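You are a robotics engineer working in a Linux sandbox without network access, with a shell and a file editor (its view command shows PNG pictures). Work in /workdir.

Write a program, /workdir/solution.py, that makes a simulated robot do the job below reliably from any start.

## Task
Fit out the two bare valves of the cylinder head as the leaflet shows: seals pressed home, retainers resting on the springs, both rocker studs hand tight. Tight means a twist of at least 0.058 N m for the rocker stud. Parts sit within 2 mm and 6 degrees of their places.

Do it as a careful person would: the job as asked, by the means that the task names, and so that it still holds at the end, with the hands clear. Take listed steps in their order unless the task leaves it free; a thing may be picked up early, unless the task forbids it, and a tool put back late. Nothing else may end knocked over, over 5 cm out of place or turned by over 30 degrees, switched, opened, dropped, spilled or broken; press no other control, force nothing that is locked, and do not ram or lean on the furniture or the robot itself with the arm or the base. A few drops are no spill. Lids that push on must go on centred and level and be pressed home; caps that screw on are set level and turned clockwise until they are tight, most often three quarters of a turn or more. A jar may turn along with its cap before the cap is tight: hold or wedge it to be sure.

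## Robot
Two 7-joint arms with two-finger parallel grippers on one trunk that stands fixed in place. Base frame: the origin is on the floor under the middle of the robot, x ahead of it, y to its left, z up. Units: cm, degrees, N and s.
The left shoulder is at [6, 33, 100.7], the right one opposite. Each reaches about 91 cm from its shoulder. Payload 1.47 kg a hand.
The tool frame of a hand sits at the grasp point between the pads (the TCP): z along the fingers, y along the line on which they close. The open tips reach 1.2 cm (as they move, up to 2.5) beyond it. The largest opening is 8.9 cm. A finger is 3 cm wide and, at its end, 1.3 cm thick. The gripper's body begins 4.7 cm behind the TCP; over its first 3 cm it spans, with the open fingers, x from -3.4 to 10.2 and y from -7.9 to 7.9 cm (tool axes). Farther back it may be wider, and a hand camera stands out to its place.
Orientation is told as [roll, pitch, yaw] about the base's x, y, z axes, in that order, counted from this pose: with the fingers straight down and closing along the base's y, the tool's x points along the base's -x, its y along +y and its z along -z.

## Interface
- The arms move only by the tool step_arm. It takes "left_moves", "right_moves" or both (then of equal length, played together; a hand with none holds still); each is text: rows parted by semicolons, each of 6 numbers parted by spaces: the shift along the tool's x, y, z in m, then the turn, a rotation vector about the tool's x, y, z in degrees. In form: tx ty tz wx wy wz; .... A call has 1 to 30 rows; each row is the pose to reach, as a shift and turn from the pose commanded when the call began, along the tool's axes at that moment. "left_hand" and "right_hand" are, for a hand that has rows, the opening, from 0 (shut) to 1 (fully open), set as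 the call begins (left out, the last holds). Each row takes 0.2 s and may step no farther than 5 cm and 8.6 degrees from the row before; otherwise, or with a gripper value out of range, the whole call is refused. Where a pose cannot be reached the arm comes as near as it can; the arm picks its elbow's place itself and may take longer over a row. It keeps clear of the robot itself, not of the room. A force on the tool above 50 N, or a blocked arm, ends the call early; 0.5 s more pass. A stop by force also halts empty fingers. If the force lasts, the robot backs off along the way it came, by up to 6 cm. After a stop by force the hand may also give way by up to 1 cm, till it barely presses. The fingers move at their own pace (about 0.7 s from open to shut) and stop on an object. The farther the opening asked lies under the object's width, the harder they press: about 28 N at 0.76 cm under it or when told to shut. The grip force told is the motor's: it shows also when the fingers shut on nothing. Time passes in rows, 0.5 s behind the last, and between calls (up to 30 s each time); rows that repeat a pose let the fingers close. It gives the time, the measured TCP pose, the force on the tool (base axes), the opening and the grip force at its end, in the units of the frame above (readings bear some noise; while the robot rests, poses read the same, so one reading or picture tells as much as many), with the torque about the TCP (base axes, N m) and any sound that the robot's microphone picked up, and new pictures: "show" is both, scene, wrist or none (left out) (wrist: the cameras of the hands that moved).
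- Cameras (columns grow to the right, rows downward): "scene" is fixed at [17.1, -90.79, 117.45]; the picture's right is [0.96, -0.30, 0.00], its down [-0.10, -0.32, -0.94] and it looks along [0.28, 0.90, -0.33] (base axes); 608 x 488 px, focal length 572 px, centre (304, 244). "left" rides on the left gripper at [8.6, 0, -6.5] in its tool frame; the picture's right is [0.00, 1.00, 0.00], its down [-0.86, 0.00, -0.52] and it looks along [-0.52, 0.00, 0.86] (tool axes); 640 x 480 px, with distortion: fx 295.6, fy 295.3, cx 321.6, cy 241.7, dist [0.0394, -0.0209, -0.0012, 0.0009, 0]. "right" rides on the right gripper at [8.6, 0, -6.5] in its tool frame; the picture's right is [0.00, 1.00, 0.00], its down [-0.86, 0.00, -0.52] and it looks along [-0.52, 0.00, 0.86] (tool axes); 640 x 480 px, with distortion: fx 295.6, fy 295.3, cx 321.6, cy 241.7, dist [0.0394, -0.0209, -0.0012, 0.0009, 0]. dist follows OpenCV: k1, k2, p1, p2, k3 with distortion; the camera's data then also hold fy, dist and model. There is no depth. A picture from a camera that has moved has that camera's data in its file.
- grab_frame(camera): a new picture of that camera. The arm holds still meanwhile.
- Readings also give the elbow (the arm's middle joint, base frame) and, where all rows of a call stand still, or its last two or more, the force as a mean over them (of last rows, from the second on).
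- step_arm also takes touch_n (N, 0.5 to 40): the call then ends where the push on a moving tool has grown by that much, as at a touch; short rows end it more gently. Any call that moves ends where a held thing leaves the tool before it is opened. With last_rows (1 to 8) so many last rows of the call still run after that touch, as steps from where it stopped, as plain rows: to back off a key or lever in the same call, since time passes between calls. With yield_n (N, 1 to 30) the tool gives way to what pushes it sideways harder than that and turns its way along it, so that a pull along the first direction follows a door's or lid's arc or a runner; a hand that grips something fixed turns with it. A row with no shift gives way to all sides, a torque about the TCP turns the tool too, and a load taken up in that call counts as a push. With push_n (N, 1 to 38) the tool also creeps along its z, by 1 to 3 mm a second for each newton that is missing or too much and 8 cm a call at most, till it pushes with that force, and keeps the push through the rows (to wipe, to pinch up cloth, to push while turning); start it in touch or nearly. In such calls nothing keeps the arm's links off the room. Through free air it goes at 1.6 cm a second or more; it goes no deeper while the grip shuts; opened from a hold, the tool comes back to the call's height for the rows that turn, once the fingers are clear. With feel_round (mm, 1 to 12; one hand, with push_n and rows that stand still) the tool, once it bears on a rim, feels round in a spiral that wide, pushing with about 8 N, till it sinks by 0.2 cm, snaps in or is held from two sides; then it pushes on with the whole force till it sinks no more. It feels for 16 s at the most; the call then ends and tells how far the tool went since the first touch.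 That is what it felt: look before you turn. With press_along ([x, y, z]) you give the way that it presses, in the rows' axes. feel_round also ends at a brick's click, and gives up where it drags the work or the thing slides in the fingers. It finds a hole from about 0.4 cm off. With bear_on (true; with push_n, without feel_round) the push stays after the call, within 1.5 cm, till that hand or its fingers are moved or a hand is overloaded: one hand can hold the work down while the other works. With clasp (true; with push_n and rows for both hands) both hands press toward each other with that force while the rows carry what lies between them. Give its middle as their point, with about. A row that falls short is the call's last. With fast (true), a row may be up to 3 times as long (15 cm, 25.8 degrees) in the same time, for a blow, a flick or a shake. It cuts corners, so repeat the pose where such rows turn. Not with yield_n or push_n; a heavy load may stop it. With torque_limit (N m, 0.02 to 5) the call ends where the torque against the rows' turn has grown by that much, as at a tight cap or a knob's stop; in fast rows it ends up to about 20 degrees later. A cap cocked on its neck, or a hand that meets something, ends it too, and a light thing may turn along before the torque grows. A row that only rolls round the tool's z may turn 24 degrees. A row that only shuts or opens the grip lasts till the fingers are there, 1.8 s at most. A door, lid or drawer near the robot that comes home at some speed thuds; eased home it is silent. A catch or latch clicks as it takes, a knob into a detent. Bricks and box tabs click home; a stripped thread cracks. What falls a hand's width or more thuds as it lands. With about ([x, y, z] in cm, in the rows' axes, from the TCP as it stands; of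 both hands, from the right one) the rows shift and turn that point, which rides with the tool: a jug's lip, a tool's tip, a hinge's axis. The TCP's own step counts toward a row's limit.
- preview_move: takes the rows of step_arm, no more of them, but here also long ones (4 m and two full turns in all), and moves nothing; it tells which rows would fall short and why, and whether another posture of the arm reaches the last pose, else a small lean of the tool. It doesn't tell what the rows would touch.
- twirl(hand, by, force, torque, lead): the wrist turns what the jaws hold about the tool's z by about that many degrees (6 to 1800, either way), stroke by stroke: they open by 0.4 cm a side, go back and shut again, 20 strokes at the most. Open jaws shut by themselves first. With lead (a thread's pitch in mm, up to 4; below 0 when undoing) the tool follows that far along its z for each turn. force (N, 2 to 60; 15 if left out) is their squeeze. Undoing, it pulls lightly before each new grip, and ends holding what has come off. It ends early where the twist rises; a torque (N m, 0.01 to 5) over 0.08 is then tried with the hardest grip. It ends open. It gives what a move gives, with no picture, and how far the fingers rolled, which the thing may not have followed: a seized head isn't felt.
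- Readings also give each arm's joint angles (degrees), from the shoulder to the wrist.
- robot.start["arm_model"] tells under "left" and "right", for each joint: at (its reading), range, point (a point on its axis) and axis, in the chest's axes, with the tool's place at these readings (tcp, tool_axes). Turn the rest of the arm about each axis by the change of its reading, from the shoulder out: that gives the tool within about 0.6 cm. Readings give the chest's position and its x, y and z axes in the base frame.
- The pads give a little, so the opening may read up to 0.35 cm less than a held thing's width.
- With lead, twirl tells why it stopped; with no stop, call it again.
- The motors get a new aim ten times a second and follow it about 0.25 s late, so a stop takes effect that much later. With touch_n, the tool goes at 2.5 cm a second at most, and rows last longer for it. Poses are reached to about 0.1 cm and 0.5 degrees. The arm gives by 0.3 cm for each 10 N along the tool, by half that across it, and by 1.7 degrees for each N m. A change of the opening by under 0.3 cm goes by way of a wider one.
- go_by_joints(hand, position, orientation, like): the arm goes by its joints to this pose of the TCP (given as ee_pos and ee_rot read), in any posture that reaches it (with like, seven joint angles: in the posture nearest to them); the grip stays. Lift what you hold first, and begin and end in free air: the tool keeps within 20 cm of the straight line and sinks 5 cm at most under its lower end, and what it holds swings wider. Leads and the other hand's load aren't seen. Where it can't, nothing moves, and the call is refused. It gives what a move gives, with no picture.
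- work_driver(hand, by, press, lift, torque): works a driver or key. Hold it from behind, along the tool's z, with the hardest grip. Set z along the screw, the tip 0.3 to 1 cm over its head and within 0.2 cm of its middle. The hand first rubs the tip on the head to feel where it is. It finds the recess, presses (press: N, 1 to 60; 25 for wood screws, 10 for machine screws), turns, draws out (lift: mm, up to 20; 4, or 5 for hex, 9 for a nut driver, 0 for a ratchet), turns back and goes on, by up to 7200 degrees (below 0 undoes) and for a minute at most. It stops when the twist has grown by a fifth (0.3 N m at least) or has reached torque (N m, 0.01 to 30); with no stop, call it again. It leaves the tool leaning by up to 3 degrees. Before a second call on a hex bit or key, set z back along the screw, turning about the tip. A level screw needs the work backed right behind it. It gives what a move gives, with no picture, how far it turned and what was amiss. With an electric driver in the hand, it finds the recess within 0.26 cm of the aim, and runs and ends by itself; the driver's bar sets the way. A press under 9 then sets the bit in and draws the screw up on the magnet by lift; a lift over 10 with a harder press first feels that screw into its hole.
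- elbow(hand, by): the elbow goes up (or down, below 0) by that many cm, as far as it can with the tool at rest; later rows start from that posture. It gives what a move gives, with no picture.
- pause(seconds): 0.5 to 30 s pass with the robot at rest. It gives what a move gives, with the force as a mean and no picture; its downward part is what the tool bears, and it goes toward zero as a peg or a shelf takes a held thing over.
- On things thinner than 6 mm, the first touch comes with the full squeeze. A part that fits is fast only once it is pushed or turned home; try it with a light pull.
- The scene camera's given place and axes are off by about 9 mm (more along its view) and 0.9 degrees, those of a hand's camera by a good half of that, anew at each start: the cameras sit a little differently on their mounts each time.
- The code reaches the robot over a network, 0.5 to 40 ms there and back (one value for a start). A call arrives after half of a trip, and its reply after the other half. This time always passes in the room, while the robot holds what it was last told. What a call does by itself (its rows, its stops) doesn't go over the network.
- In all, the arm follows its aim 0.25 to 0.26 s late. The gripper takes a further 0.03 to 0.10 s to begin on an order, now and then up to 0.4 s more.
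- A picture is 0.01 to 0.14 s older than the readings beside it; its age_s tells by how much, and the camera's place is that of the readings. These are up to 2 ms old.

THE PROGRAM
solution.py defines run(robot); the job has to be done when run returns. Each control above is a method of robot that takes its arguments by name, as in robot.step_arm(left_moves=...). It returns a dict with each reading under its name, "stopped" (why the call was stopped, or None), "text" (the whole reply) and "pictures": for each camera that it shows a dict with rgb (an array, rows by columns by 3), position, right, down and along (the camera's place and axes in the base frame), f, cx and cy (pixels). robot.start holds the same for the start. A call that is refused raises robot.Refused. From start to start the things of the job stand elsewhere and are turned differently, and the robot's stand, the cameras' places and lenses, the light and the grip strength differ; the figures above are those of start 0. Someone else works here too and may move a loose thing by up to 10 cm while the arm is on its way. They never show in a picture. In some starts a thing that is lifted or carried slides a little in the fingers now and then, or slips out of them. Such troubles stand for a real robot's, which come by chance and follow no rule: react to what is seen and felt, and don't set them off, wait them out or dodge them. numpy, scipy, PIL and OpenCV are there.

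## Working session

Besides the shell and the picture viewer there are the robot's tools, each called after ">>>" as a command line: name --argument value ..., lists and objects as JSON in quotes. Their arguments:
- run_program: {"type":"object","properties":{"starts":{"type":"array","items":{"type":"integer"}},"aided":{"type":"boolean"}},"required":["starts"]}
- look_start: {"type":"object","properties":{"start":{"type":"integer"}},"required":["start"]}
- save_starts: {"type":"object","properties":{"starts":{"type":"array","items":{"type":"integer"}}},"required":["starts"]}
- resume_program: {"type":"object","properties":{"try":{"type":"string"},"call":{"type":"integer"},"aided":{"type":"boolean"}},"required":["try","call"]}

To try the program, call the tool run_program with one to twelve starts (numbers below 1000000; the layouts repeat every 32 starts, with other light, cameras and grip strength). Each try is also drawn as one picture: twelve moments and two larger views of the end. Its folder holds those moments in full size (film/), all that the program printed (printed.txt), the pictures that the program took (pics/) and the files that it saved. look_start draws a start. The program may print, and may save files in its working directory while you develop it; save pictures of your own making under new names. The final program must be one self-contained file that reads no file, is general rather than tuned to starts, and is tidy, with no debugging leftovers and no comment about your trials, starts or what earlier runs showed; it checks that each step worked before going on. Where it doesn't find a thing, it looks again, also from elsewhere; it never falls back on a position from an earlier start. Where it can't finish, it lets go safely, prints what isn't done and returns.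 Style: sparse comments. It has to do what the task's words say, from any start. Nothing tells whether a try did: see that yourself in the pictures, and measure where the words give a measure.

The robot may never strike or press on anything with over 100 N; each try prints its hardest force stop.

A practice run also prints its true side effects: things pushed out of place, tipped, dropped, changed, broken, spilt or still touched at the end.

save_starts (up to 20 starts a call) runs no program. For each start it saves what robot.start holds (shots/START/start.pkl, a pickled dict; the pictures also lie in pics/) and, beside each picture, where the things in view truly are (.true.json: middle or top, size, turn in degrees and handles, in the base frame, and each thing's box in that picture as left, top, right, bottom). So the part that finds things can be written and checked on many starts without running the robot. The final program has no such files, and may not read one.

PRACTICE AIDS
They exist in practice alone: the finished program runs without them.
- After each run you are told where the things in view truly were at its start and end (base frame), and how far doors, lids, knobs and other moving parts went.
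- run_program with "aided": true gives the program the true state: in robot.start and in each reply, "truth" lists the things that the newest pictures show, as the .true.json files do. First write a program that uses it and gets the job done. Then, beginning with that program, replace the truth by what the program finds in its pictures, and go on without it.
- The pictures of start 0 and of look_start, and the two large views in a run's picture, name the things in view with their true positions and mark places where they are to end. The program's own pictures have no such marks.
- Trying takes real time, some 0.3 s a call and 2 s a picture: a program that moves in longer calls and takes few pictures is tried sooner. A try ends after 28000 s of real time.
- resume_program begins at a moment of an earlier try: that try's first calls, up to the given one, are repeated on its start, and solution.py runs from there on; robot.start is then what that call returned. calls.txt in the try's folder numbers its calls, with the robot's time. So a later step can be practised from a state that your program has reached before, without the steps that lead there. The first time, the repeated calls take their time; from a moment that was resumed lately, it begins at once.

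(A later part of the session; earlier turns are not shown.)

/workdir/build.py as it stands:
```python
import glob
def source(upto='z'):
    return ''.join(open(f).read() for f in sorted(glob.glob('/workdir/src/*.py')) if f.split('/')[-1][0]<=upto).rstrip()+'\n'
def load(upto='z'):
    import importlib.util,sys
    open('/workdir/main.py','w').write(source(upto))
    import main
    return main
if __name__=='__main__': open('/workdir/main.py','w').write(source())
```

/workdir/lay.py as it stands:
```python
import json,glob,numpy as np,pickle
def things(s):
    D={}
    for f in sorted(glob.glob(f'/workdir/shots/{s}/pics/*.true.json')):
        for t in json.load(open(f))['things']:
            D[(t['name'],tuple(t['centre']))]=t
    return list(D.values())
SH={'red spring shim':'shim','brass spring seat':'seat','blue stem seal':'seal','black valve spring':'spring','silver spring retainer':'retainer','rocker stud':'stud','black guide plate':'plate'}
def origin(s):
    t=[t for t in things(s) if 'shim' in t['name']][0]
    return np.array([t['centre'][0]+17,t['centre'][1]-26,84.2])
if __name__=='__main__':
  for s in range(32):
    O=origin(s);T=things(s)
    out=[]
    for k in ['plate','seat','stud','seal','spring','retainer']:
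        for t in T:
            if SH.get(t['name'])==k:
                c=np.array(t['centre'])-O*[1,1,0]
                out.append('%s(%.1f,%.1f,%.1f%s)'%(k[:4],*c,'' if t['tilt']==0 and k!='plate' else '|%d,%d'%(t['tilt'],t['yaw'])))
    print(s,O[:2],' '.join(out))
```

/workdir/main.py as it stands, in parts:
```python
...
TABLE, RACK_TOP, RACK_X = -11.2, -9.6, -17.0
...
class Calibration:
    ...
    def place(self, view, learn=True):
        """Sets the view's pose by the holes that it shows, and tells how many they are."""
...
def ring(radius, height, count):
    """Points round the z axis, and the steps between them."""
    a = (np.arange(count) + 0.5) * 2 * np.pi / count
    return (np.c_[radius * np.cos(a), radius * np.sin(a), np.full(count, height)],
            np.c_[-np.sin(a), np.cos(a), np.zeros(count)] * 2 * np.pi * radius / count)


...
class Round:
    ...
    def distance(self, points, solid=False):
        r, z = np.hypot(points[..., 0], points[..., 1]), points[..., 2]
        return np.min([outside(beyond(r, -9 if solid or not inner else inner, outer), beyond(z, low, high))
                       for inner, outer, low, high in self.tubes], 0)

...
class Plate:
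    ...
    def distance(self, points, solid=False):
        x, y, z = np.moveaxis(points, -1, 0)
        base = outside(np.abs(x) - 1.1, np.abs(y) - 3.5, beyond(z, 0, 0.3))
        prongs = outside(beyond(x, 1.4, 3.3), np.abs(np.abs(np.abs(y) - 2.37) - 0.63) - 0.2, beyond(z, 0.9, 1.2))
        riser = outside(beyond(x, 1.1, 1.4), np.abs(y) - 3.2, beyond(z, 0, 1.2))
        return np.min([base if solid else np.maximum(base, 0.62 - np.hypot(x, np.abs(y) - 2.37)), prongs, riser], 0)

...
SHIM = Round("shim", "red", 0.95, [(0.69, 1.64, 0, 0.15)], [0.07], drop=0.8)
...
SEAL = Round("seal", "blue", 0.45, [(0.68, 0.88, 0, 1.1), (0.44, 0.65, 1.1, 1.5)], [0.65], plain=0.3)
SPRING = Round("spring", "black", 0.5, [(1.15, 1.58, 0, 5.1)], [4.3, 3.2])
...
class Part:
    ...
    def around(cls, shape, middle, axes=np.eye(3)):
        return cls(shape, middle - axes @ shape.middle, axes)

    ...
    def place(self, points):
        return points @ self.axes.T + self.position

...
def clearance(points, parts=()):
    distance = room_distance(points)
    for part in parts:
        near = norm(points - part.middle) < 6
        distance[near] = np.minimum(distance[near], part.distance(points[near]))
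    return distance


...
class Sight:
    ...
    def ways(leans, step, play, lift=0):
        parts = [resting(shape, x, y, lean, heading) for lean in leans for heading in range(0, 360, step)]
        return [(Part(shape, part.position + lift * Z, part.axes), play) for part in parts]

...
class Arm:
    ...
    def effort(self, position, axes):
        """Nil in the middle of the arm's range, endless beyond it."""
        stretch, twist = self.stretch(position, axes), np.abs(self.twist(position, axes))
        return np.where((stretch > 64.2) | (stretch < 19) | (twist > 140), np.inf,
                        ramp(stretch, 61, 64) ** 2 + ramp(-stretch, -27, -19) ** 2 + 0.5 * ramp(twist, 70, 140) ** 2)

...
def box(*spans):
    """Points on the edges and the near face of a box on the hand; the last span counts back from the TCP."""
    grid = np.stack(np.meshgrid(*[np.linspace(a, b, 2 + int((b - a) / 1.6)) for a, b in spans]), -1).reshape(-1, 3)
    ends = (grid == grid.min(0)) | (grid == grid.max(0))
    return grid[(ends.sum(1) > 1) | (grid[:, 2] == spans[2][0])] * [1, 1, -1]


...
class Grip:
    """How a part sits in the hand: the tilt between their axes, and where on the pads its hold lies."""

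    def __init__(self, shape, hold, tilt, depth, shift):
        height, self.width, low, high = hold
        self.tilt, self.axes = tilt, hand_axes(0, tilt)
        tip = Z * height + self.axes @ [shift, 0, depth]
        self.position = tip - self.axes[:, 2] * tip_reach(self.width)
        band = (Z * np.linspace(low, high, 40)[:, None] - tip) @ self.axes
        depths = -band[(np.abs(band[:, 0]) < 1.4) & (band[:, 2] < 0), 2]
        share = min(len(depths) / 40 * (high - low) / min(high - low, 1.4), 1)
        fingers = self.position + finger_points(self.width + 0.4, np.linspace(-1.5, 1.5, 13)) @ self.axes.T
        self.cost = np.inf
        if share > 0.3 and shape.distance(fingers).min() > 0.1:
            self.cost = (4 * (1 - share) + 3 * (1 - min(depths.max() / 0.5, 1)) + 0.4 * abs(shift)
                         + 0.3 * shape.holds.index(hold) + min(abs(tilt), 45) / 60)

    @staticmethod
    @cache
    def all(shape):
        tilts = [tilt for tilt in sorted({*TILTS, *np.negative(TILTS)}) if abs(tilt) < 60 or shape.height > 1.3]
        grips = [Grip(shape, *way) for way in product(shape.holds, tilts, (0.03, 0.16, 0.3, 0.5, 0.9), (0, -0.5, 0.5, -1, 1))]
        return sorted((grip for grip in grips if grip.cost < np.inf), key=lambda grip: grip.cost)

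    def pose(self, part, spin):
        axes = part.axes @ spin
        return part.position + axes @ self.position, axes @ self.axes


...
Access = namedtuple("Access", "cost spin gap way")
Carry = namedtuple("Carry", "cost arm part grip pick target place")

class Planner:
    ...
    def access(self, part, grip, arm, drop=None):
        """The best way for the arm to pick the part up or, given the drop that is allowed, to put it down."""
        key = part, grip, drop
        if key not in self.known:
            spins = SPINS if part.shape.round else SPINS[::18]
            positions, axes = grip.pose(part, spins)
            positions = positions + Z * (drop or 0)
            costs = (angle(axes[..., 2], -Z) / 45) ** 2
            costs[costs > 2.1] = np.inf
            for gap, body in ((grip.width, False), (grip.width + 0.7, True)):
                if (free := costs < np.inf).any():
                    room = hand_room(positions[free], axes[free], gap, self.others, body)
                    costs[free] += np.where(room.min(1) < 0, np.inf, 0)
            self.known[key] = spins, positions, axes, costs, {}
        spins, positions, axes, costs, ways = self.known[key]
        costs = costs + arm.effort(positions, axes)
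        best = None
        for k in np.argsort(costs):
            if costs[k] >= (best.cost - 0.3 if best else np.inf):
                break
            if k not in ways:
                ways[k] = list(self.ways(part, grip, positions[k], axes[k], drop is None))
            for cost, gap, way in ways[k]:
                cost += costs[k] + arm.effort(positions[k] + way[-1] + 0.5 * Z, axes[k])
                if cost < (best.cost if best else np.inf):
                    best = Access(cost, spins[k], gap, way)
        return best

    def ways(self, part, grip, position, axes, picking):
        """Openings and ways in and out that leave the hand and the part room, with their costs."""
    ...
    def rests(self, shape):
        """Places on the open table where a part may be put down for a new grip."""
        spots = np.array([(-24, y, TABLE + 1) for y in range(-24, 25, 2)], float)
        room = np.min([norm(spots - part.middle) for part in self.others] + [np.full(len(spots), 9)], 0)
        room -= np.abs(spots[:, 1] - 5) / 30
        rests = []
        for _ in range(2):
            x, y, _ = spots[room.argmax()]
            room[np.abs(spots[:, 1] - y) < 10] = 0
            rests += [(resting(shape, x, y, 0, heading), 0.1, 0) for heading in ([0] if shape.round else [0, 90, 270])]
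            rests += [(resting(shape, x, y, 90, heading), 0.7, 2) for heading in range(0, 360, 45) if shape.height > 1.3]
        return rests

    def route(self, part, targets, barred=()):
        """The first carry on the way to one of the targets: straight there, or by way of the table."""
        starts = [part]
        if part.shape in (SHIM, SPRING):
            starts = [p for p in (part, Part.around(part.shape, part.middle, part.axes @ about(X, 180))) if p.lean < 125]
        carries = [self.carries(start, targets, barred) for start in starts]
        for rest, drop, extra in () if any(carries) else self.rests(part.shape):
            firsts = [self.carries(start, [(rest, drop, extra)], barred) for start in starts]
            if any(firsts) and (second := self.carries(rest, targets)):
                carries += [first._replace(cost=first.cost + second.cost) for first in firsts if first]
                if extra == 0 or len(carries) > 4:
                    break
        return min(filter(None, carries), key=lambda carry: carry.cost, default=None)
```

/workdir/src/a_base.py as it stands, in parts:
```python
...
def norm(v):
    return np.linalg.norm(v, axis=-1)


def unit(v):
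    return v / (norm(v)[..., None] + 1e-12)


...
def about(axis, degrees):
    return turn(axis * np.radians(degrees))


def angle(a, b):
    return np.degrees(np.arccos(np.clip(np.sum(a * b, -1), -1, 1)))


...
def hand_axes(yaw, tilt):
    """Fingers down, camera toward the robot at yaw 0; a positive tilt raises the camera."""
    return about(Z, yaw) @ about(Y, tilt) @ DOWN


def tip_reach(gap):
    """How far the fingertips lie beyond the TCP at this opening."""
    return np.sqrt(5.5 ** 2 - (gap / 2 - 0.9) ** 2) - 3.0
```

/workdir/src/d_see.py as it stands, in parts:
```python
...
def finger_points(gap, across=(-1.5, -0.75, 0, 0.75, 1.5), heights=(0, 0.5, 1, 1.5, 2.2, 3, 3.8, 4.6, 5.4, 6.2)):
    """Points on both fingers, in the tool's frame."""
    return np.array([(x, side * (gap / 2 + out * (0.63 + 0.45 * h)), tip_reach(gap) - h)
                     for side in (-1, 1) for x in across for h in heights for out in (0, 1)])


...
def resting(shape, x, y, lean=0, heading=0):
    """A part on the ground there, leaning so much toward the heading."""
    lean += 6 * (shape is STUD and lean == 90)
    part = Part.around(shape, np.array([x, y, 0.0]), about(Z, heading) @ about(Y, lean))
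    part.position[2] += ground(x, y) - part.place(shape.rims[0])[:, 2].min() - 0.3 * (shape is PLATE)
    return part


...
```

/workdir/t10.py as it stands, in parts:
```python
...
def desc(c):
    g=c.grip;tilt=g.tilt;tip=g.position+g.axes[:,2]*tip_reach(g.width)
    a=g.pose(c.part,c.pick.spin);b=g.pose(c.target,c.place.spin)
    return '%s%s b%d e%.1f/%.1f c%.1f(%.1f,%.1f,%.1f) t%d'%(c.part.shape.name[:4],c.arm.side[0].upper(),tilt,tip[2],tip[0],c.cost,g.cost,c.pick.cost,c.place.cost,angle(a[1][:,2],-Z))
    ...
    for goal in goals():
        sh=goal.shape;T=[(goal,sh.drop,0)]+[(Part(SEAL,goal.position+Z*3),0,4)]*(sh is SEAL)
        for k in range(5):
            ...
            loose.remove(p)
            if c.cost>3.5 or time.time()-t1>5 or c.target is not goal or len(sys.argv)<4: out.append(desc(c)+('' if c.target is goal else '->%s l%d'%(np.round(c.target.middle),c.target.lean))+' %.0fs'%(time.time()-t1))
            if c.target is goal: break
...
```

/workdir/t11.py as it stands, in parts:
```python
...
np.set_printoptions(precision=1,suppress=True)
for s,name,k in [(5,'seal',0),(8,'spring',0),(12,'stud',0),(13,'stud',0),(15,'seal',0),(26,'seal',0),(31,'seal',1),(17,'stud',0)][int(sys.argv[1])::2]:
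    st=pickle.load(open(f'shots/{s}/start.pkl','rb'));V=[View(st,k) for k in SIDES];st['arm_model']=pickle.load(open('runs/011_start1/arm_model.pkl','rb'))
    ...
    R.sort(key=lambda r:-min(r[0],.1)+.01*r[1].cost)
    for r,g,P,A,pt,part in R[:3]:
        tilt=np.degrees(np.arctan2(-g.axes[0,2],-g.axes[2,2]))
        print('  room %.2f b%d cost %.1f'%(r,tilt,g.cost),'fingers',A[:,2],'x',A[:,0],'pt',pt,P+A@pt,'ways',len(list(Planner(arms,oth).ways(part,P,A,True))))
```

```bash
cd /workdir; export OMP_NUM_THREADS=1 OPENBLAS_NUM_THREADS=1; python3 - <<'E'
s=open('t11.py').read()
s=s.replace("[(5,'seal',0),(8,'spring',0),(12,'stud',0),(13,'stud',0),(15,'seal',0),(26,'seal',0),(31,'seal',1),(17,'stud',0)]","[(5,'seal',0),(8,'spring',0),(15,'seal',0),(26,'seal',0),(31,'seal',1),(30,'seal',0)]")
s=s.replace("for r,g,P,A,pt,part in R[:3]:","seen=set()\n    for r,g,P,A,pt,part in R:\n        if g.tilt in seen or len(seen)>3: continue\n        seen.add(g.tilt)").replace("ways(part,P","ways(part,g,P")
open('t11.py','w').write(s)
E
(python3 t11.py 0 > o1.txt & python3 t11.py 1 > o2.txt; wait); cat o1.txt o2.txt
```

```text
5 seal [ -9.1   0.6 -10.4] [-0.  0.  1.]
  room -0.53 b-12 cost 3.0 fingers [ 0.2 -0.  -1. ] x [-1.  -0.  -0.2] pt [-1.5  1.2 -2.9] [-9.7  1.8 -5.2] ways 0
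  room -0.79 b-25 cost 3.2 fingers [ 0.4 -0.  -0.9] x [-0.9 -0.  -0.4] pt [-1.5 -3.9 -2.1] [-9.2 -3.3 -5.5] ways 0
  room -0.79 b25 cost 3.2 fingers [ 0.4 -0.  -0.9] x [0.9 0.  0.4] pt [ 1.5  3.9 -2.1] [-9.2 -3.3 -5.5] ways 0
  room -0.89 b-18 cost 2.8 fingers [ 0.3 -0.  -0.9] x [-0.9 -0.  -0.3] pt [-1.5  1.2 -2.9] [-9.3  1.8 -4.9] ways 0
15 seal [ -7.8   7.5 -10.1] [ 0.9 -0.   0.5]
  room -1.08 b-75 cost 5.5 fingers [ 0.2 -0.1 -1. ] x [-1.   0.  -0.2] pt [-1.5  4.7 -3.7] [-8.6 12.6 -4.3] ways 0
  room -1.09 b75 cost 5.5 fingers [ 0.2 -0.1 -1. ] x [ 1.  -0.   0.2] pt [ 7.2 -1.3 -6.1] [-3.7  9.2 -0.5] ways 0
  room -2.36 b-58 cost 1.4 fingers [-0.1  0.1 -1. ] x [-1.  -0.   0.1] pt [-1.5 -4.7 -3.7] [-6.8  2.4 -4.7] ways 0
  room -2.62 b-45 cost 2.0 fingers [-0.3  0.1 -1. ] x [-1.  -0.1  0.3] pt [-2.6 -5.2 -6.2] [-3.7  1.8 -3.1] ways 0
31 seal [-12.6 -17.2 -10.3] [ 0.9 -0.5  0. ]
  room -0.72 b122 cost 4.6 fingers [ 0.3 -0.5 -0.8] x [ 0.8 -0.3  0.5] pt [ 3.  -5.2 -4.7] [ -9.2 -10.3  -4.4] ways 0
  room -1.34 b-90 cost 4.9 fingers [ 0. -0. -1.] x [-0.9  0.5 -0. ] pt [-0.8  8.7 -4.3] [ -6.8 -10.5  -3.5] ways 0
  room -1.52 b-122 cost 4.6 fingers [ 0.3 -0.5 -0.8] x [-0.8  0.3 -0.5] pt [10.2 -1.3 -6.1] [-23.6 -11.2  -7.7] ways 0
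  room -1.72 b-105 cost 2.6 fingers [ 0.1 -0.3 -0.9] x [-0.9  0.5 -0.3] pt [-0.8  8.7 -4.3] [-7.7 -8.7 -5.2] ways 0
8 spring [-11.5   1.   -9.7] [1. 0. 0.]
  room 0.30 b-122 cost 0.8 fingers [ 0.5  0.  -0.8] x [-0.8  0.  -0.5] pt [-1.5 -2.6  2.4] [-8.5 -1.6 -8.9] ways 0
  room 0.30 b122 cost 0.8 fingers [ 0.5 -0.  -0.8] x [0.8 0.  0.5] pt [1.5 2.6 2.4] [-8.5 -1.6 -8.9] ways 0
  room 0.39 b135 cost 0.8 fingers [ 0.7 -0.  -0.7] x [0.7 0.  0.7] pt [ 1.5 -1.9  2.4] [-8.7  2.9 -8.6] ways 0
  room 0.25 b-105 cost 1.1 fingers [ 0.3  0.  -1. ] x [-1.   0.  -0.3] pt [-1.5  1.9 -2.2] [-10.6   2.9  -4.9] ways 0
26 seal [ -7.9   2.1 -10.3] [0.9 0.3 0. ]
  room -4.21 b90 cost 3.4 fingers [-0.2  0.5 -0.9] x [0.9 0.3 0. ] pt [ 7.2  1.3 -6.1] [-0.3 -0.8 -3.6] ways 0
30 seal [ -9.1   7.6 -10.4] [-0.  0.  1.]
  room -0.29 b32 cost 3.5 fingers [ 0.5 -0.  -0.8] x [0.8 0.  0.5] pt [ 1.5  3.2 -0.5] [-9.   4.4 -6.9] ways 0
  room -0.52 b58 cost 3.1 fingers [ 0.9 -0.  -0.5] x [0.5 0.  0.9] pt [ -5.5   1.7 -12. ] [-23.6   5.9  -6.8] ways 0
  room -0.71 b25 cost 3.2 fingers [ 0.4 -0.  -0.9] x [0.9 0.  0.4] pt [ 1.5  3.9 -2.1] [-9.2  3.7 -5.5] ways 0
  room -0.79 b-12 cost 3.0 fingers [ 0.2 -0.  -1. ] x [-1.   0.2 -0.2] pt [-1.5  4.7 -3.7] [-9.1 12.3 -4.4] ways 0
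```

```bash
cd /workdir; export OMP_NUM_THREADS=1 OPENBLAS_NUM_THREADS=1; cat > src/f_plan.py <<'E'
# ---------------------------------------------------------------- planning

def box(*spans):
    """Points on the edges and the near face of a box on the hand; the last span counts back from the TCP."""
    grid = np.stack(np.meshgrid(*[np.linspace(a, b, 2 + int((b - a) / 1.6)) for a, b in spans]), -1).reshape(-1, 3)
    ends = (grid == grid.min(0)) | (grid == grid.max(0))
    return grid[(ends.sum(1) > 1) | (grid[:, 2] == spans[2][0])] * [1, 1, -1]


# The gripper's body, its knuckles, its plug, the camera with its stalk, and the wrist.
BODY = np.concatenate([box((-2.6, 3), (-5.2, 5.2), (4.7, 15)), box((-0.8, 0.8), (-8.7, 8.7), (4.3, 9)),
                       box((-5.5, -3.4), (-1.7, 1.7), (8, 12)), box((8.4, 10.2), (-1.3, 1.3), (6.1, 9.8)),
                       box((3, 11.1), (-1.3, 1.3), (7.7, 10)), ring(4.5, -16, 12)[0], ring(6, -22, 12)[0]])
SPINS = np.array([about(Z, yaw) for yaw in range(0, 360, 10)])
TILTS = (0, 6, 12, 18, 25, 32, 38, 45, 52, 58, 75, 90, 105, 114, 122, 135, 148)
RISE = 6.0


def hand_room(position, axes, gap, parts, whole=True):
    """How much room each point of the hand, or of its fingertips, has beyond what it needs. Poses may be stacked."""
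    points = finger_points(gap, np.linspace(-1.5, 1.5, 7))
    needs = 0.03 + 0.05 * (tip_reach(gap) - points[:, 2])
    if whole:
        points, needs = np.r_[points, BODY], np.r_[needs, np.full(len(BODY), 0.45)]
    else:
        points, needs = points[needs < 0.09], needs[needs < 0.09]
    return clearance(position[..., None, :] + points @ np.swapaxes(axes, -1, -2), parts) - needs


def tightness(room):
    return np.inf if room.min() < 0 else 0.7 * np.exp(-room.min() / 0.35) + 0.02 * np.exp(-room / 0.5).sum() ** 0.7


def along(way):
    """Offsets along a way, and on upward from its end."""
    legs = [np.linspace(a, b, 1 + int(norm(b - a) / 1.1), endpoint=False) for a, b in zip(way, way[1:])]
    return np.concatenate(legs + [way[-1] + np.outer([0, 2, 4.5, 8, 12], Z)])


class Grip:
    """How a part sits in the hand: the tilt between their axes, and where on the pads its hold lies."""

    def __init__(self, shape, hold, tilt, depth, shift):
        height, self.width, low, high = hold
        self.tilt, self.axes = tilt, hand_axes(0, tilt)
        tip = Z * height + self.axes @ [shift, 0, depth]
        self.position = tip - self.axes[:, 2] * tip_reach(self.width)
        self.cost = np.inf
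        fingers = self.position + finger_points(self.width + 0.4, np.linspace(-1.5, 1.5, 13)) @ self.axes.T
        for aside in (0, -0.3, 0.3) if shape.distance(fingers).min() > 0.1 else ():
            band = (Z * np.linspace(low, high, 40)[:, None] + aside * X - tip) @ self.axes
            depths = -band[(np.abs(band[:, 0]) < 1.4) & (band[:, 2] < 0), 2]
            share = min(len(depths) / 40 * (high - low) / min(high - low, 1.4), 1)
            if share > 0.25:
                self.cost = min(self.cost, 4 * (1 - share) + 3 * (1 - min(depths.max() / 0.5, 1)) + 10 * abs(aside)
                                + 0.4 * abs(shift) + 0.3 * shape.holds.index(hold) + min(abs(tilt), 45) / 60)

    @staticmethod
    @cache
    def all(shape):
        tilts = [tilt for tilt in sorted({*TILTS, *np.negative(TILTS)}) if abs(tilt) < 60 or shape.height > 1.3]
        depths = (-0.3, -0.13, 0.03, 0.16, 0.3, 0.5) if shape.height < 2 else (0.03, 0.3, 0.55, 0.9)
        shifts = (0, -0.5, 0.5, -1, 1) + (-1.4, 1.4) * (shape is SEAL)
        grips = [Grip(shape, *way) for way in product(shape.holds, tilts, depths, shifts)]
        return sorted((grip for grip in grips if grip.cost < np.inf), key=lambda grip: grip.cost)

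    def pose(self, part, spin):
        axes = part.axes @ spin
        return part.position + axes @ self.position, axes @ self.axes


# A way is a list of offsets from the hand's pose at the part: one for the open hand, one for it with the part.
Access = namedtuple("Access", "cost spin gap empty laden")
Target = namedtuple("Target", "part drop cost final")
Carry = namedtuple("Carry", "cost arm part grip pick target place")


class Planner:
    """Finds the grip and the arm with which a part can be taken and put somewhere else."""

    def __init__(self, arms, others, active=None, barred=()):
        self.arms, self.others, self.active, self.barred, self.known = arms, others, active, barred, {}

    def access(self, part, grip, arm, drop=None):
        """The best way for the arm to pick the part up or, given the drop that is allowed, to put it down."""
        key = part, grip, drop
        if key not in self.known:
            spins = SPINS if part.shape.round else SPINS[::18]
            positions, axes = grip.pose(part, spins)
            positions = positions + Z * (drop or 0)
            costs = (angle(axes[..., 2], -Z) / 45) ** 2
            costs[costs > 2.1] = np.inf
            for gap, whole in ((grip.width, False), (grip.width + 0.7, False), (grip.width + 0.7, True)):
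                if (free := costs < np.inf).any():
                    room = hand_room(positions[free], axes[free], gap, self.others, whole)
                    costs[free] += np.where(room.min(1) < 0, np.inf, 0)
            self.known[key] = spins, positions, axes, costs, {}
        spins, positions, axes, costs, ways = self.known[key]
        costs = costs + arm.effort(positions, axes)
        best = None
        for k in np.argsort(costs):
            if costs[k] >= (best.cost - 0.3 if best else np.inf):
                break
            if k not in ways:
                ways[k] = self.ways(part, grip, positions[k], axes[k], drop is None)
            if ways[k]:
                cost, gap, empty, laden = ways[k]
                cost += costs[k] + arm.effort(positions[k] + [empty[-1], laden[-1]] + 0.5 * Z, axes[k]).max()
                if cost < (best.cost if best else np.inf):
                    best = Access(cost, spins[k], gap, empty, laden)
        return best

    def ways(self, part, grip, position, axes, picking):
        """The opening and the ways in and out that leave the hand and the part room, with their cost."""
        ways = [np.array([0 * Z, RISE * Z])]
        back = -axes[:, 2]
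        if picking and back[2] < 0.97:
            for side, lift, slant in product((0, -5, 5), (0.3, 2.2), (back, unit(back - 0.6 * Z))):
                ways.append(np.cumsum([0 * Z, 0.2 * Z, side * Y, (lift - 0.2) * Z, (RISE - lift) * slant], 0))
        best = (np.inf,)
        for (k, way), spare in product(enumerate(ways[:5]), (1.3, 0.7)):
            cost = 0.3 * (k > 0) + (spare < 1) * (0.6 if picking else 0.2)
            if cost < best[0] - 0.3:
                cost += tightness(hand_room(position + along(way), axes, grip.width + spare, self.others))
                best = min(best, (cost, grip.width + spare, way), key=lambda option: option[0])
        body = part.place(part.shape.faces)
        for way in [best[2]] + ways if best[0] < np.inf else ():
            room = clearance(body + along(way)[:, None], self.others).min(1)
            if not picking or (room.min() > min(room[0], 0.2) - 0.05 and room[-6:].min() > min(room[0] + 0.1, 0.2) - 0.05
                               and hand_room(position + along(way), axes, grip.width, self.others).min() > 0):
                return *best, way
        return None

    def carry(self, part, targets):
        """The best carry to any of the targets; a weak grip counts for more on the way to a final place."""
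        best, bound = None, np.inf
        for grip in Grip.all(part.shape):
            if grip.cost > bound:
                break
            for arm in self.arms:
                pick = (grip, arm) not in self.barred and self.access(part, grip, arm)
                for target in targets if pick else ():
                    if place := self.access(target.part, grip, arm, target.drop):
                        cost = (grip.cost + 2 * target.final * max(grip.cost - 2.5, 0) + pick.cost + place.cost
                                + target.cost + 0.3 * (arm is not self.active))
                        if cost < (best.cost if best else np.inf):
                            best = Carry(cost, arm, part, grip, pick, target, place)
                            bound = min(bound, cost - 1.2, grip.cost + 1.5 + target.cost)
        return best

    def rests(self, shape):
        """Places on the open table where a part may be put down for a new grip."""
        spots = np.array([(-24, y, TABLE + 1) for y in range(-24, 25, 2)], float)
        room = np.min([norm(spots - part.middle) for part in self.others] + [np.full(len(spots), 9)], 0)
        room -= np.abs(spots[:, 1] - 5) / 30
        standing, lying = [], []
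        for _ in range(2):
            x, y, _ = spots[room.argmax()]
            room[np.abs(spots[:, 1] - y) < 10] = 0
            standing += [Target(resting(shape, x, y, 0, heading), 0.1, 0, False) for heading in ([0] if shape.round else [0, 90, 270])]
            lying += [Target(resting(shape, x, y, 90, heading), 0.7, 1, False) for heading in range(0, 360, 45) if shape.height > 1.3]
        return standing + lying

    def route(self, part, targets):
        """The first carry on the way to one of the targets: straight there, or by way of the table."""
        def cheapest(carries):
            return min(filter(None, carries), key=lambda carry: carry.cost, default=None)

        starts = [part]
        if part.shape in (SHIM, SPRING):
            starts = [p for p in (part, Part.around(part.shape, part.middle, part.axes @ about(X, 180))) if p.lean < 125]
        best = cheapest(self.carry(start, targets) for start in starts)
        if best and best.cost < 8:
            return best
        # A small part that lies awkwardly can also be taken askew.
        askew = [Part.around(part.shape, part.middle, about(Z, yaw) @ part.axes)
                 for yaw in (-28, -14, 14, 28) if part.shape is SEAL and 45 < part.lean < 135]
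        rests, found = self.rests(part.shape), []
        for group in (starts, askew):
            for rest in rests:
                first = cheapest(self.carry(start, [rest]) for start in group)
                if first and (second := self.carry(rest.part, targets) if targets else first):
                    found.append(first._replace(cost=first.cost + second.cost))
                    if rest.cost == 0 or len(found) > 3:
                        break
            if found or best:
                break
        return cheapest(found + [best])


E
python3 - <<'E'
p='/workdir/src/d_see.py';s=open(p).read()
s=s.replace("return np.array([(x, side * (gap / 2 + out * (0.63 + 0.45 * h)), tip_reach(gap) - h)","return np.array([(x * (1 - 0.05 * h * out), side * (gap / 2 + out * (0.63 + 0.45 * h)), tip_reach(gap) - h)")
open(p,'w').write(s)
s=open('/workdir/t10.py').read()
s=s.replace("T=[(goal,sh.drop,0)]+[(Part(SEAL,goal.position+Z*3),0,4)]*(sh is SEAL)","T=[Target(goal,sh.drop,0,True)]+[Target(Part(SEAL,goal.position+Z*3),0,2.5,True)]*(sh is SEAL)")
s=s.replace("c.target","c.target.part").replace("c.cost>3.5 or time.time()-t1>5","c.cost>4 or time.time()-t1>15")
open('/workdir/t10.py','w').write(s)
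E
python3 build.py; (timeout 560 python3 t10.py 5 8 12 24 > o1.txt & timeout 560 python3 t10.py 15 26 31 30 > o2.txt; wait); cat o1.txt o2.txt
```

```text
5 89s NONE seal | spriL b-38 e3.6/-0.1 c3.7(0.8,1.6,1.0) t51 62s
8 62s spriL b-38 e2.9/-0.4 c4.6(1.1,2.1,1.1) t52 55s
12 94s studR b135 e2.9/0.5 c12.6(2.0,1.9,0.8) t39->[-24.  16. -10.] l96 55s | studR b-58 e3.6/-0.2 c6.6(2.0,2.2,2.1) t38 9s | sealR b-25 e0.8/-0.1 c10.5(4.6,2.7,0.8) t25->[-24.  16. -10.] l0 10s
24 114s sealL b32 e0.9/-0.4 c8.8(3.5,2.2,0.9) t32 18s | sealR b-122 e-0.1/0.7 c13.2(1.8,2.1,1.3) t57->[-24.   0. -10.] l90 78s | sealR b52 e-0.4/0.2 c6.8(1.1,1.3,1.5) t38->[0. 3. 5.] l0 14s
15 69s NONE seal
26 49s NONE seal
31 128s sealL b135 e1.9/0.8 c16.9(5.1,2.0,1.6) t46->[-24.   4. -10.] l90 52s | sealR b58 e-0.5/0.1 c6.8(1.1,1.1,1.8) t32->[0. 3. 5.] l0 17s | spriL b-45 e3.2/0.0 c4.4(1.1,1.5,1.5) t45 53s
30 122s shimL b12 e-0.3/-0.6 c2.3(0.4,0.4,1.2) t11 16s | seatL b6 e0.4/-0.0 c4.8(2.6,0.6,1.0) t7 8s | seatR b6 e0.4/-0.0 c5.5(2.6,0.2,2.0) t5 4s | sealL b38 e1.1/-0.3 c12.1(5.4,2.2,1.2) t38->[-24. -20. -10.] l0 31s | sealL b12 e0.4/-1.1 c3.1(1.1,0.9,0.8) t12 23s | sealR b12 e0.4/-0.1 c3.2(1.5,0.9,0.5) t11 25s
```

```bash
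cd /workdir
grep -v RESYNC runs/010_start9/printed.txt | sed 's/stopped in row [0-9]* ([a-z]* hand): \(.\{25\}\)[^;]*; the commanded pose[a-z ,'"'"']*/<\1>/g' | cut -c1-165 | sed -n 12,62p
```

```text
9 fix [59.9  -3.53 90.01] [59.8, -3.43, 89.98] [-0.3, 10.1, 179.9] None 20.5 F [0.2, 0.9, -0.7] g 7.01 17.9 [ 25  25   6  98 -10  49  36] 24.3
10 set [59.8  -3.42 88.73] [59.8, -3.42, 88.73] [-0.3, 10.1, 180.0] <the force on the tool cha>21.9 F [-0.3, -0.5, -0.5] g 7.01 17.6 [ 25  26   6  99 -10  47  37] 27
   TRUTH [([61.1, -3.4, 87.2], -89.0, 1)]
11 open [59.8  -3.42 88.73] [59.8, -3.4, 88.74] [-0.3, 10.1, 180.0] None 23.3 F [-0.3, 0.6, 0.0] g 7.6 0.0 [ 25  26   6  99 -10  47  37] 28.9
12 after [59.8  -3.42 95.73] [59.72, -3.32, 95.66] [-0.3, 10.1, 180.0] None 24.4 F [-0.5, -0.2, -0.3] g 7.6 0.0 [25 22  7 93 -9 57 35] 31.3
   TRUTH [([61.0, -3.3, 87.0], -89.0, 0)]
13  [ 33.8  -19.1   95.08] [33.69, -19.06, 94.95] [0.2, -0.4, -150.1] None 26.8 F [-0.3, -0.2, -0.4] g 2.58 0.0 [ 22 -31   4 148   2  63  -5] 33.6
14  [ 33.8  -19.1   81.58] [33.69, -19.03, 81.57] [0.2, -0.4, -150.1] None 28.3 F [1.0, 0.1, -0.6] g 2.58 0.1 [ 22 -14   6 160   2  34  -5] 34.9
15 down [ 33.8  -19.1   79.08] [33.8, -19.16, 79.05] [0.2, -0.4, -150.1] None 30.1 F [0.2, 0.1, -0.3] g 2.58 0.1 [ 21  -9   6 161   1  28  -4] 36.4
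16 grip [ 33.8  -19.1   79.08] [33.8, -19.16, 79.06] [0.2, -0.4, -150.1] None 31.6 F [0.1, 0.9, 0.6] g 0.95 22.8 [ 21  -9   6 161   1  28  -4] 38.8
17  [ 33.8  -19.1   99.08] [33.91, -19.14, 99.02] [0.2, -0.4, -150.1] None 33.4 F [0.1, 0.4, -0.4] g 0.95 22.9 [ 21 -32   4 142   2  70  -6] 41.0
18  [60.1  -5.78 98.4 ] [60.22, -5.6, 98.31] [0.3, -0.4, -150.1] None 35.8 F [0.0, 0.2, -0.4] g 0.95 22.3 [22 28  6 77 -3 76 -1] 44.5
19 hover [60.1  -5.78 93.4 ] [60.11, -5.67, 93.31] [0.3, -0.4, -150.2] None 37.0 F [0.3, 0.1, -0.4] g 0.95 23.4 [22 29  6 84 -4 68 -1] 47.4
   TRUTH [([60.2, -5.7, 90.2], -34.0, 0), ([33.8, -12.9, 75.9], 159.0, 0)]
err [ 0.1    0.085 -0.07 ]
20 fix [60.   -5.87 93.47] [60.14, -5.74, 93.5] [0.2, -0.3, -150.1] None 38.0 F [1.2, -0.6, -0.8] g 0.95 22.8 [22 28  6 84 -4 68 -1] 48.5
21 set [60.05 -5.83 92.37] [60.05, -5.83, 92.37] [0.2, -0.3, -150.1] <the force on the tool cha>39.3 F [0.2, 0.1, 0.8] g 0.95 22.7 [22 29  6 85 -4 66 -1] 51.0
   TRUTH [([60.1, -5.8, 89.3], -34.0, 0), ([33.8, -12.9, 75.9], 159.0, 0)]
22 feel [60.05 -5.83 92.37] [60.13, -5.82, 92.3] [0.2, 0.4, -150.2] None 56.5 F [-2.3, 0.0, 6.5] g 0.95 23.0 [22 28  7 86 -4 65 -1] 68.9
   TRUTH [([60.1, -5.8, 89.3], -36.0, 0), ([33.8, -12.9, 75.9], 159.0, 0)]
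['the right tool went since the first touch: [0.07, 0.04, -0.07]']
['fingers rolled: 720.0', 'strokes: 6']
23 twirl [60.11 -5.72 91.84] [60.11, -5.72, 91.84] [0.5, 0.2, -150.2] None 103.3 F [-0.1, 0.1, -0.5] g 1.54 0.1 [19 29 10 86 -6 65  0] 116.0
24 tw [60.11 -5.72 91.84] [60.11, -5.72, 91.84] [0.5, 0.2, -150.2] None 104.2 F [-0.1, -0.3, 0.7] g 1.54 0.1 [19 29 10 86 -6 65  0] 118.4
   TRUTH [([60.1, -5.8, 88.9], -36.0, 0), ([33.8, -12.9, 75.9], 159.0, 0)]
['fingers rolled: 720.0', 'strokes: 6']
25 twirl [60.03 -5.75 91.58] [60.03, -5.75, 91.58] [0.7, 0.5, -150.4] None 151.3 F [0.1, 0.1, 1.4] g 1.54 0.0 [19 29 10 87 -6 64  1] 163.4
26 tw [60.03 -5.75 91.58] [60.03, -5.75, 91.58] [0.7, 0.5, -150.4] None 152.2 F [0.1, -0.3, -1.2] g 1.54 0.1 [19 29 10 87 -6 64  1] 165.9
   TRUTH [([60.1, -5.8, 88.6], -38.0, 0), ([33.8, -12.9, 75.9], 159.0, 0)]
['fingers rolled: 661.0', 'strokes: 6', 'stopped: the twist at the wrist rose to the torque asked for']
27 twirl [59.97 -5.74 91.15] [59.97, -5.74, 91.15] [0.1, 0.5, 135.5] the twist at the wrist rose to the torque asked for 196.6 F [-0.6, -0.2, 0.4] g 1.54 0.0 [28 29 
28 tw [59.97 -5.74 91.15] [59.97, -5.74, 91.15] [0.1, 0.5, 135.4] None 197.5 F [-0.2, 0.8, 0.0] g 1.54 0.1 [28 29 -1 87  0 64 71] 220.1
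   TRUTH [([60.1, -5.8, 88.2], 33.0, 0), ([33.8, -12.9, 75.9], 159.0, 0)]
['fingers rolled: 2.0', 'strokes: 2', 'stopped: the twist at the wrist rose to the torque asked for']
29 twirl [59.96 -5.73 91.16] [59.96, -5.73, 91.16] [0.1, 0.6, 132.0] the twist at the wrist rose to the torque asked for 207.8 F [-1.6, -0.1, 0.4] g 1.54 0.1 [28 29 
30 tw [59.96 -5.73 91.16] [59.96, -5.73, 91.16] [0.1, 0.6, 132.0] None 208.8 F [0.0, 0.3, -0.4] g 1.54 0.0 [28 29 -2 87  0 64 75] 238.4
   TRUTH [([60.1, -5.8, 88.2], 33.0, 0), ([33.8, -12.9, 75.9], 159.0, 0)]
31 open [59.96 -5.73 91.16] [59.96, -5.73, 91.15] [0.1, 0.6, 132.0] None 210.5 F [-0.4, 0.5, -0.1] g 1.76 0.1 [28 29 -2 87  0 64 75] 239.9
32 after [59.96 -5.73 98.16] [59.82, -5.92, 98.34] [0.1, 0.6, 132.0] None 211.8 F [-0.2, -0.3, 0.4] g 1.76 0.0 [28 26 -2 79  0 74 74] 242.6
   TRUTH [([60.1, -5.8, 88.2], 33.0, 0), ([33.8, -12.9, 75.9], 159.0, 0)]
33  [ 33.4  -13.13  95.01] [33.42, -12.86, 95.04] [-0.3, 18.2, -150.0] None 214.5 F [-0.7, -0.1, 1.2] g 2.58 0.1 [ 38 -39  -1 159  -4  42  10] 245.0
34  [ 33.4  -13.13  81.51] [33.4, -13.1, 81.65] [-0.3, 18.1, -150.1] None 216.1 F [-0.9, -0.5, 1.1] g 2.58 0.0 [ 33 -16   2 170  -7   8  12] 246.4
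35 down [ 33.4  -13.13  79.01] [33.44, -13.02, 79.03] [-0.3, 18.2, -150.1] None 217.8 F [0.2, 0.5, -0.3] g 2.58 0.0 [ 26  -8   8 170 -12   0  16] 248.0
36 grip [ 33.4  -13.13  79.01] [33.44, -13.03, 79.03] [-0.3, 18.1, -150.1] None 219.3 F [0.8, 0.7, 0.2] g 0.93 23.1 [ 26  -8   8 170 -12   0  16] 249.8
37  [ 33.4  -13.13  99.01] [33.39, -13.12, 98.84] [-0.3, 18.1, -150.1] None 221.1 F [-0.1, -0.2, 0.7] g 0.93 22.2 [ 39 -42  -2 154  -4  50  10] 253.1
38  [59.7  -1.27 98.33] [59.74, -1.36, 98.27] [-0.3, 18.1, -150.1] None 223.4 F [0.2, -0.9, 0.0] g 0.93 22.9 [ 36  16  -6 100   2  46  -1] 256.8
39 hover [59.7  -1.27 93.33] [59.78, -1.25, 93.46] [-0.3, 18.2, -150.1] None 224.6 F [0.4, 0.1, -0.9] g 0.93 22.4 [ 35  19  -5 104   3  39  -1] 260.1
   TRUTH [([60.1, -5.8, 88.2], 33.0, 0), ([60.1, -1.0, 90.2], 161.0, 2)]
err [ 0.     0.045 -0.07 ]
40 fix [59.7  -1.32 93.4 ] [59.79, -1.25, 93.43] [-0.3, 18.1, -150.1] None 225.5 F [0.1, 0.3, -0.1] g 0.93 22.6 [ 35  19  -5 104   3  39  -1] 261.3
41 set [59.76 -1.32 92.83] [59.76, -1.32, 92.83] [-0.3, 18.1, -150.1] <the force on the tool cha>226.7 F [-0.2, -0.1, 1.1] g 0.93 22.9 [ 35  20  -5 104   3  38  -1] 
```

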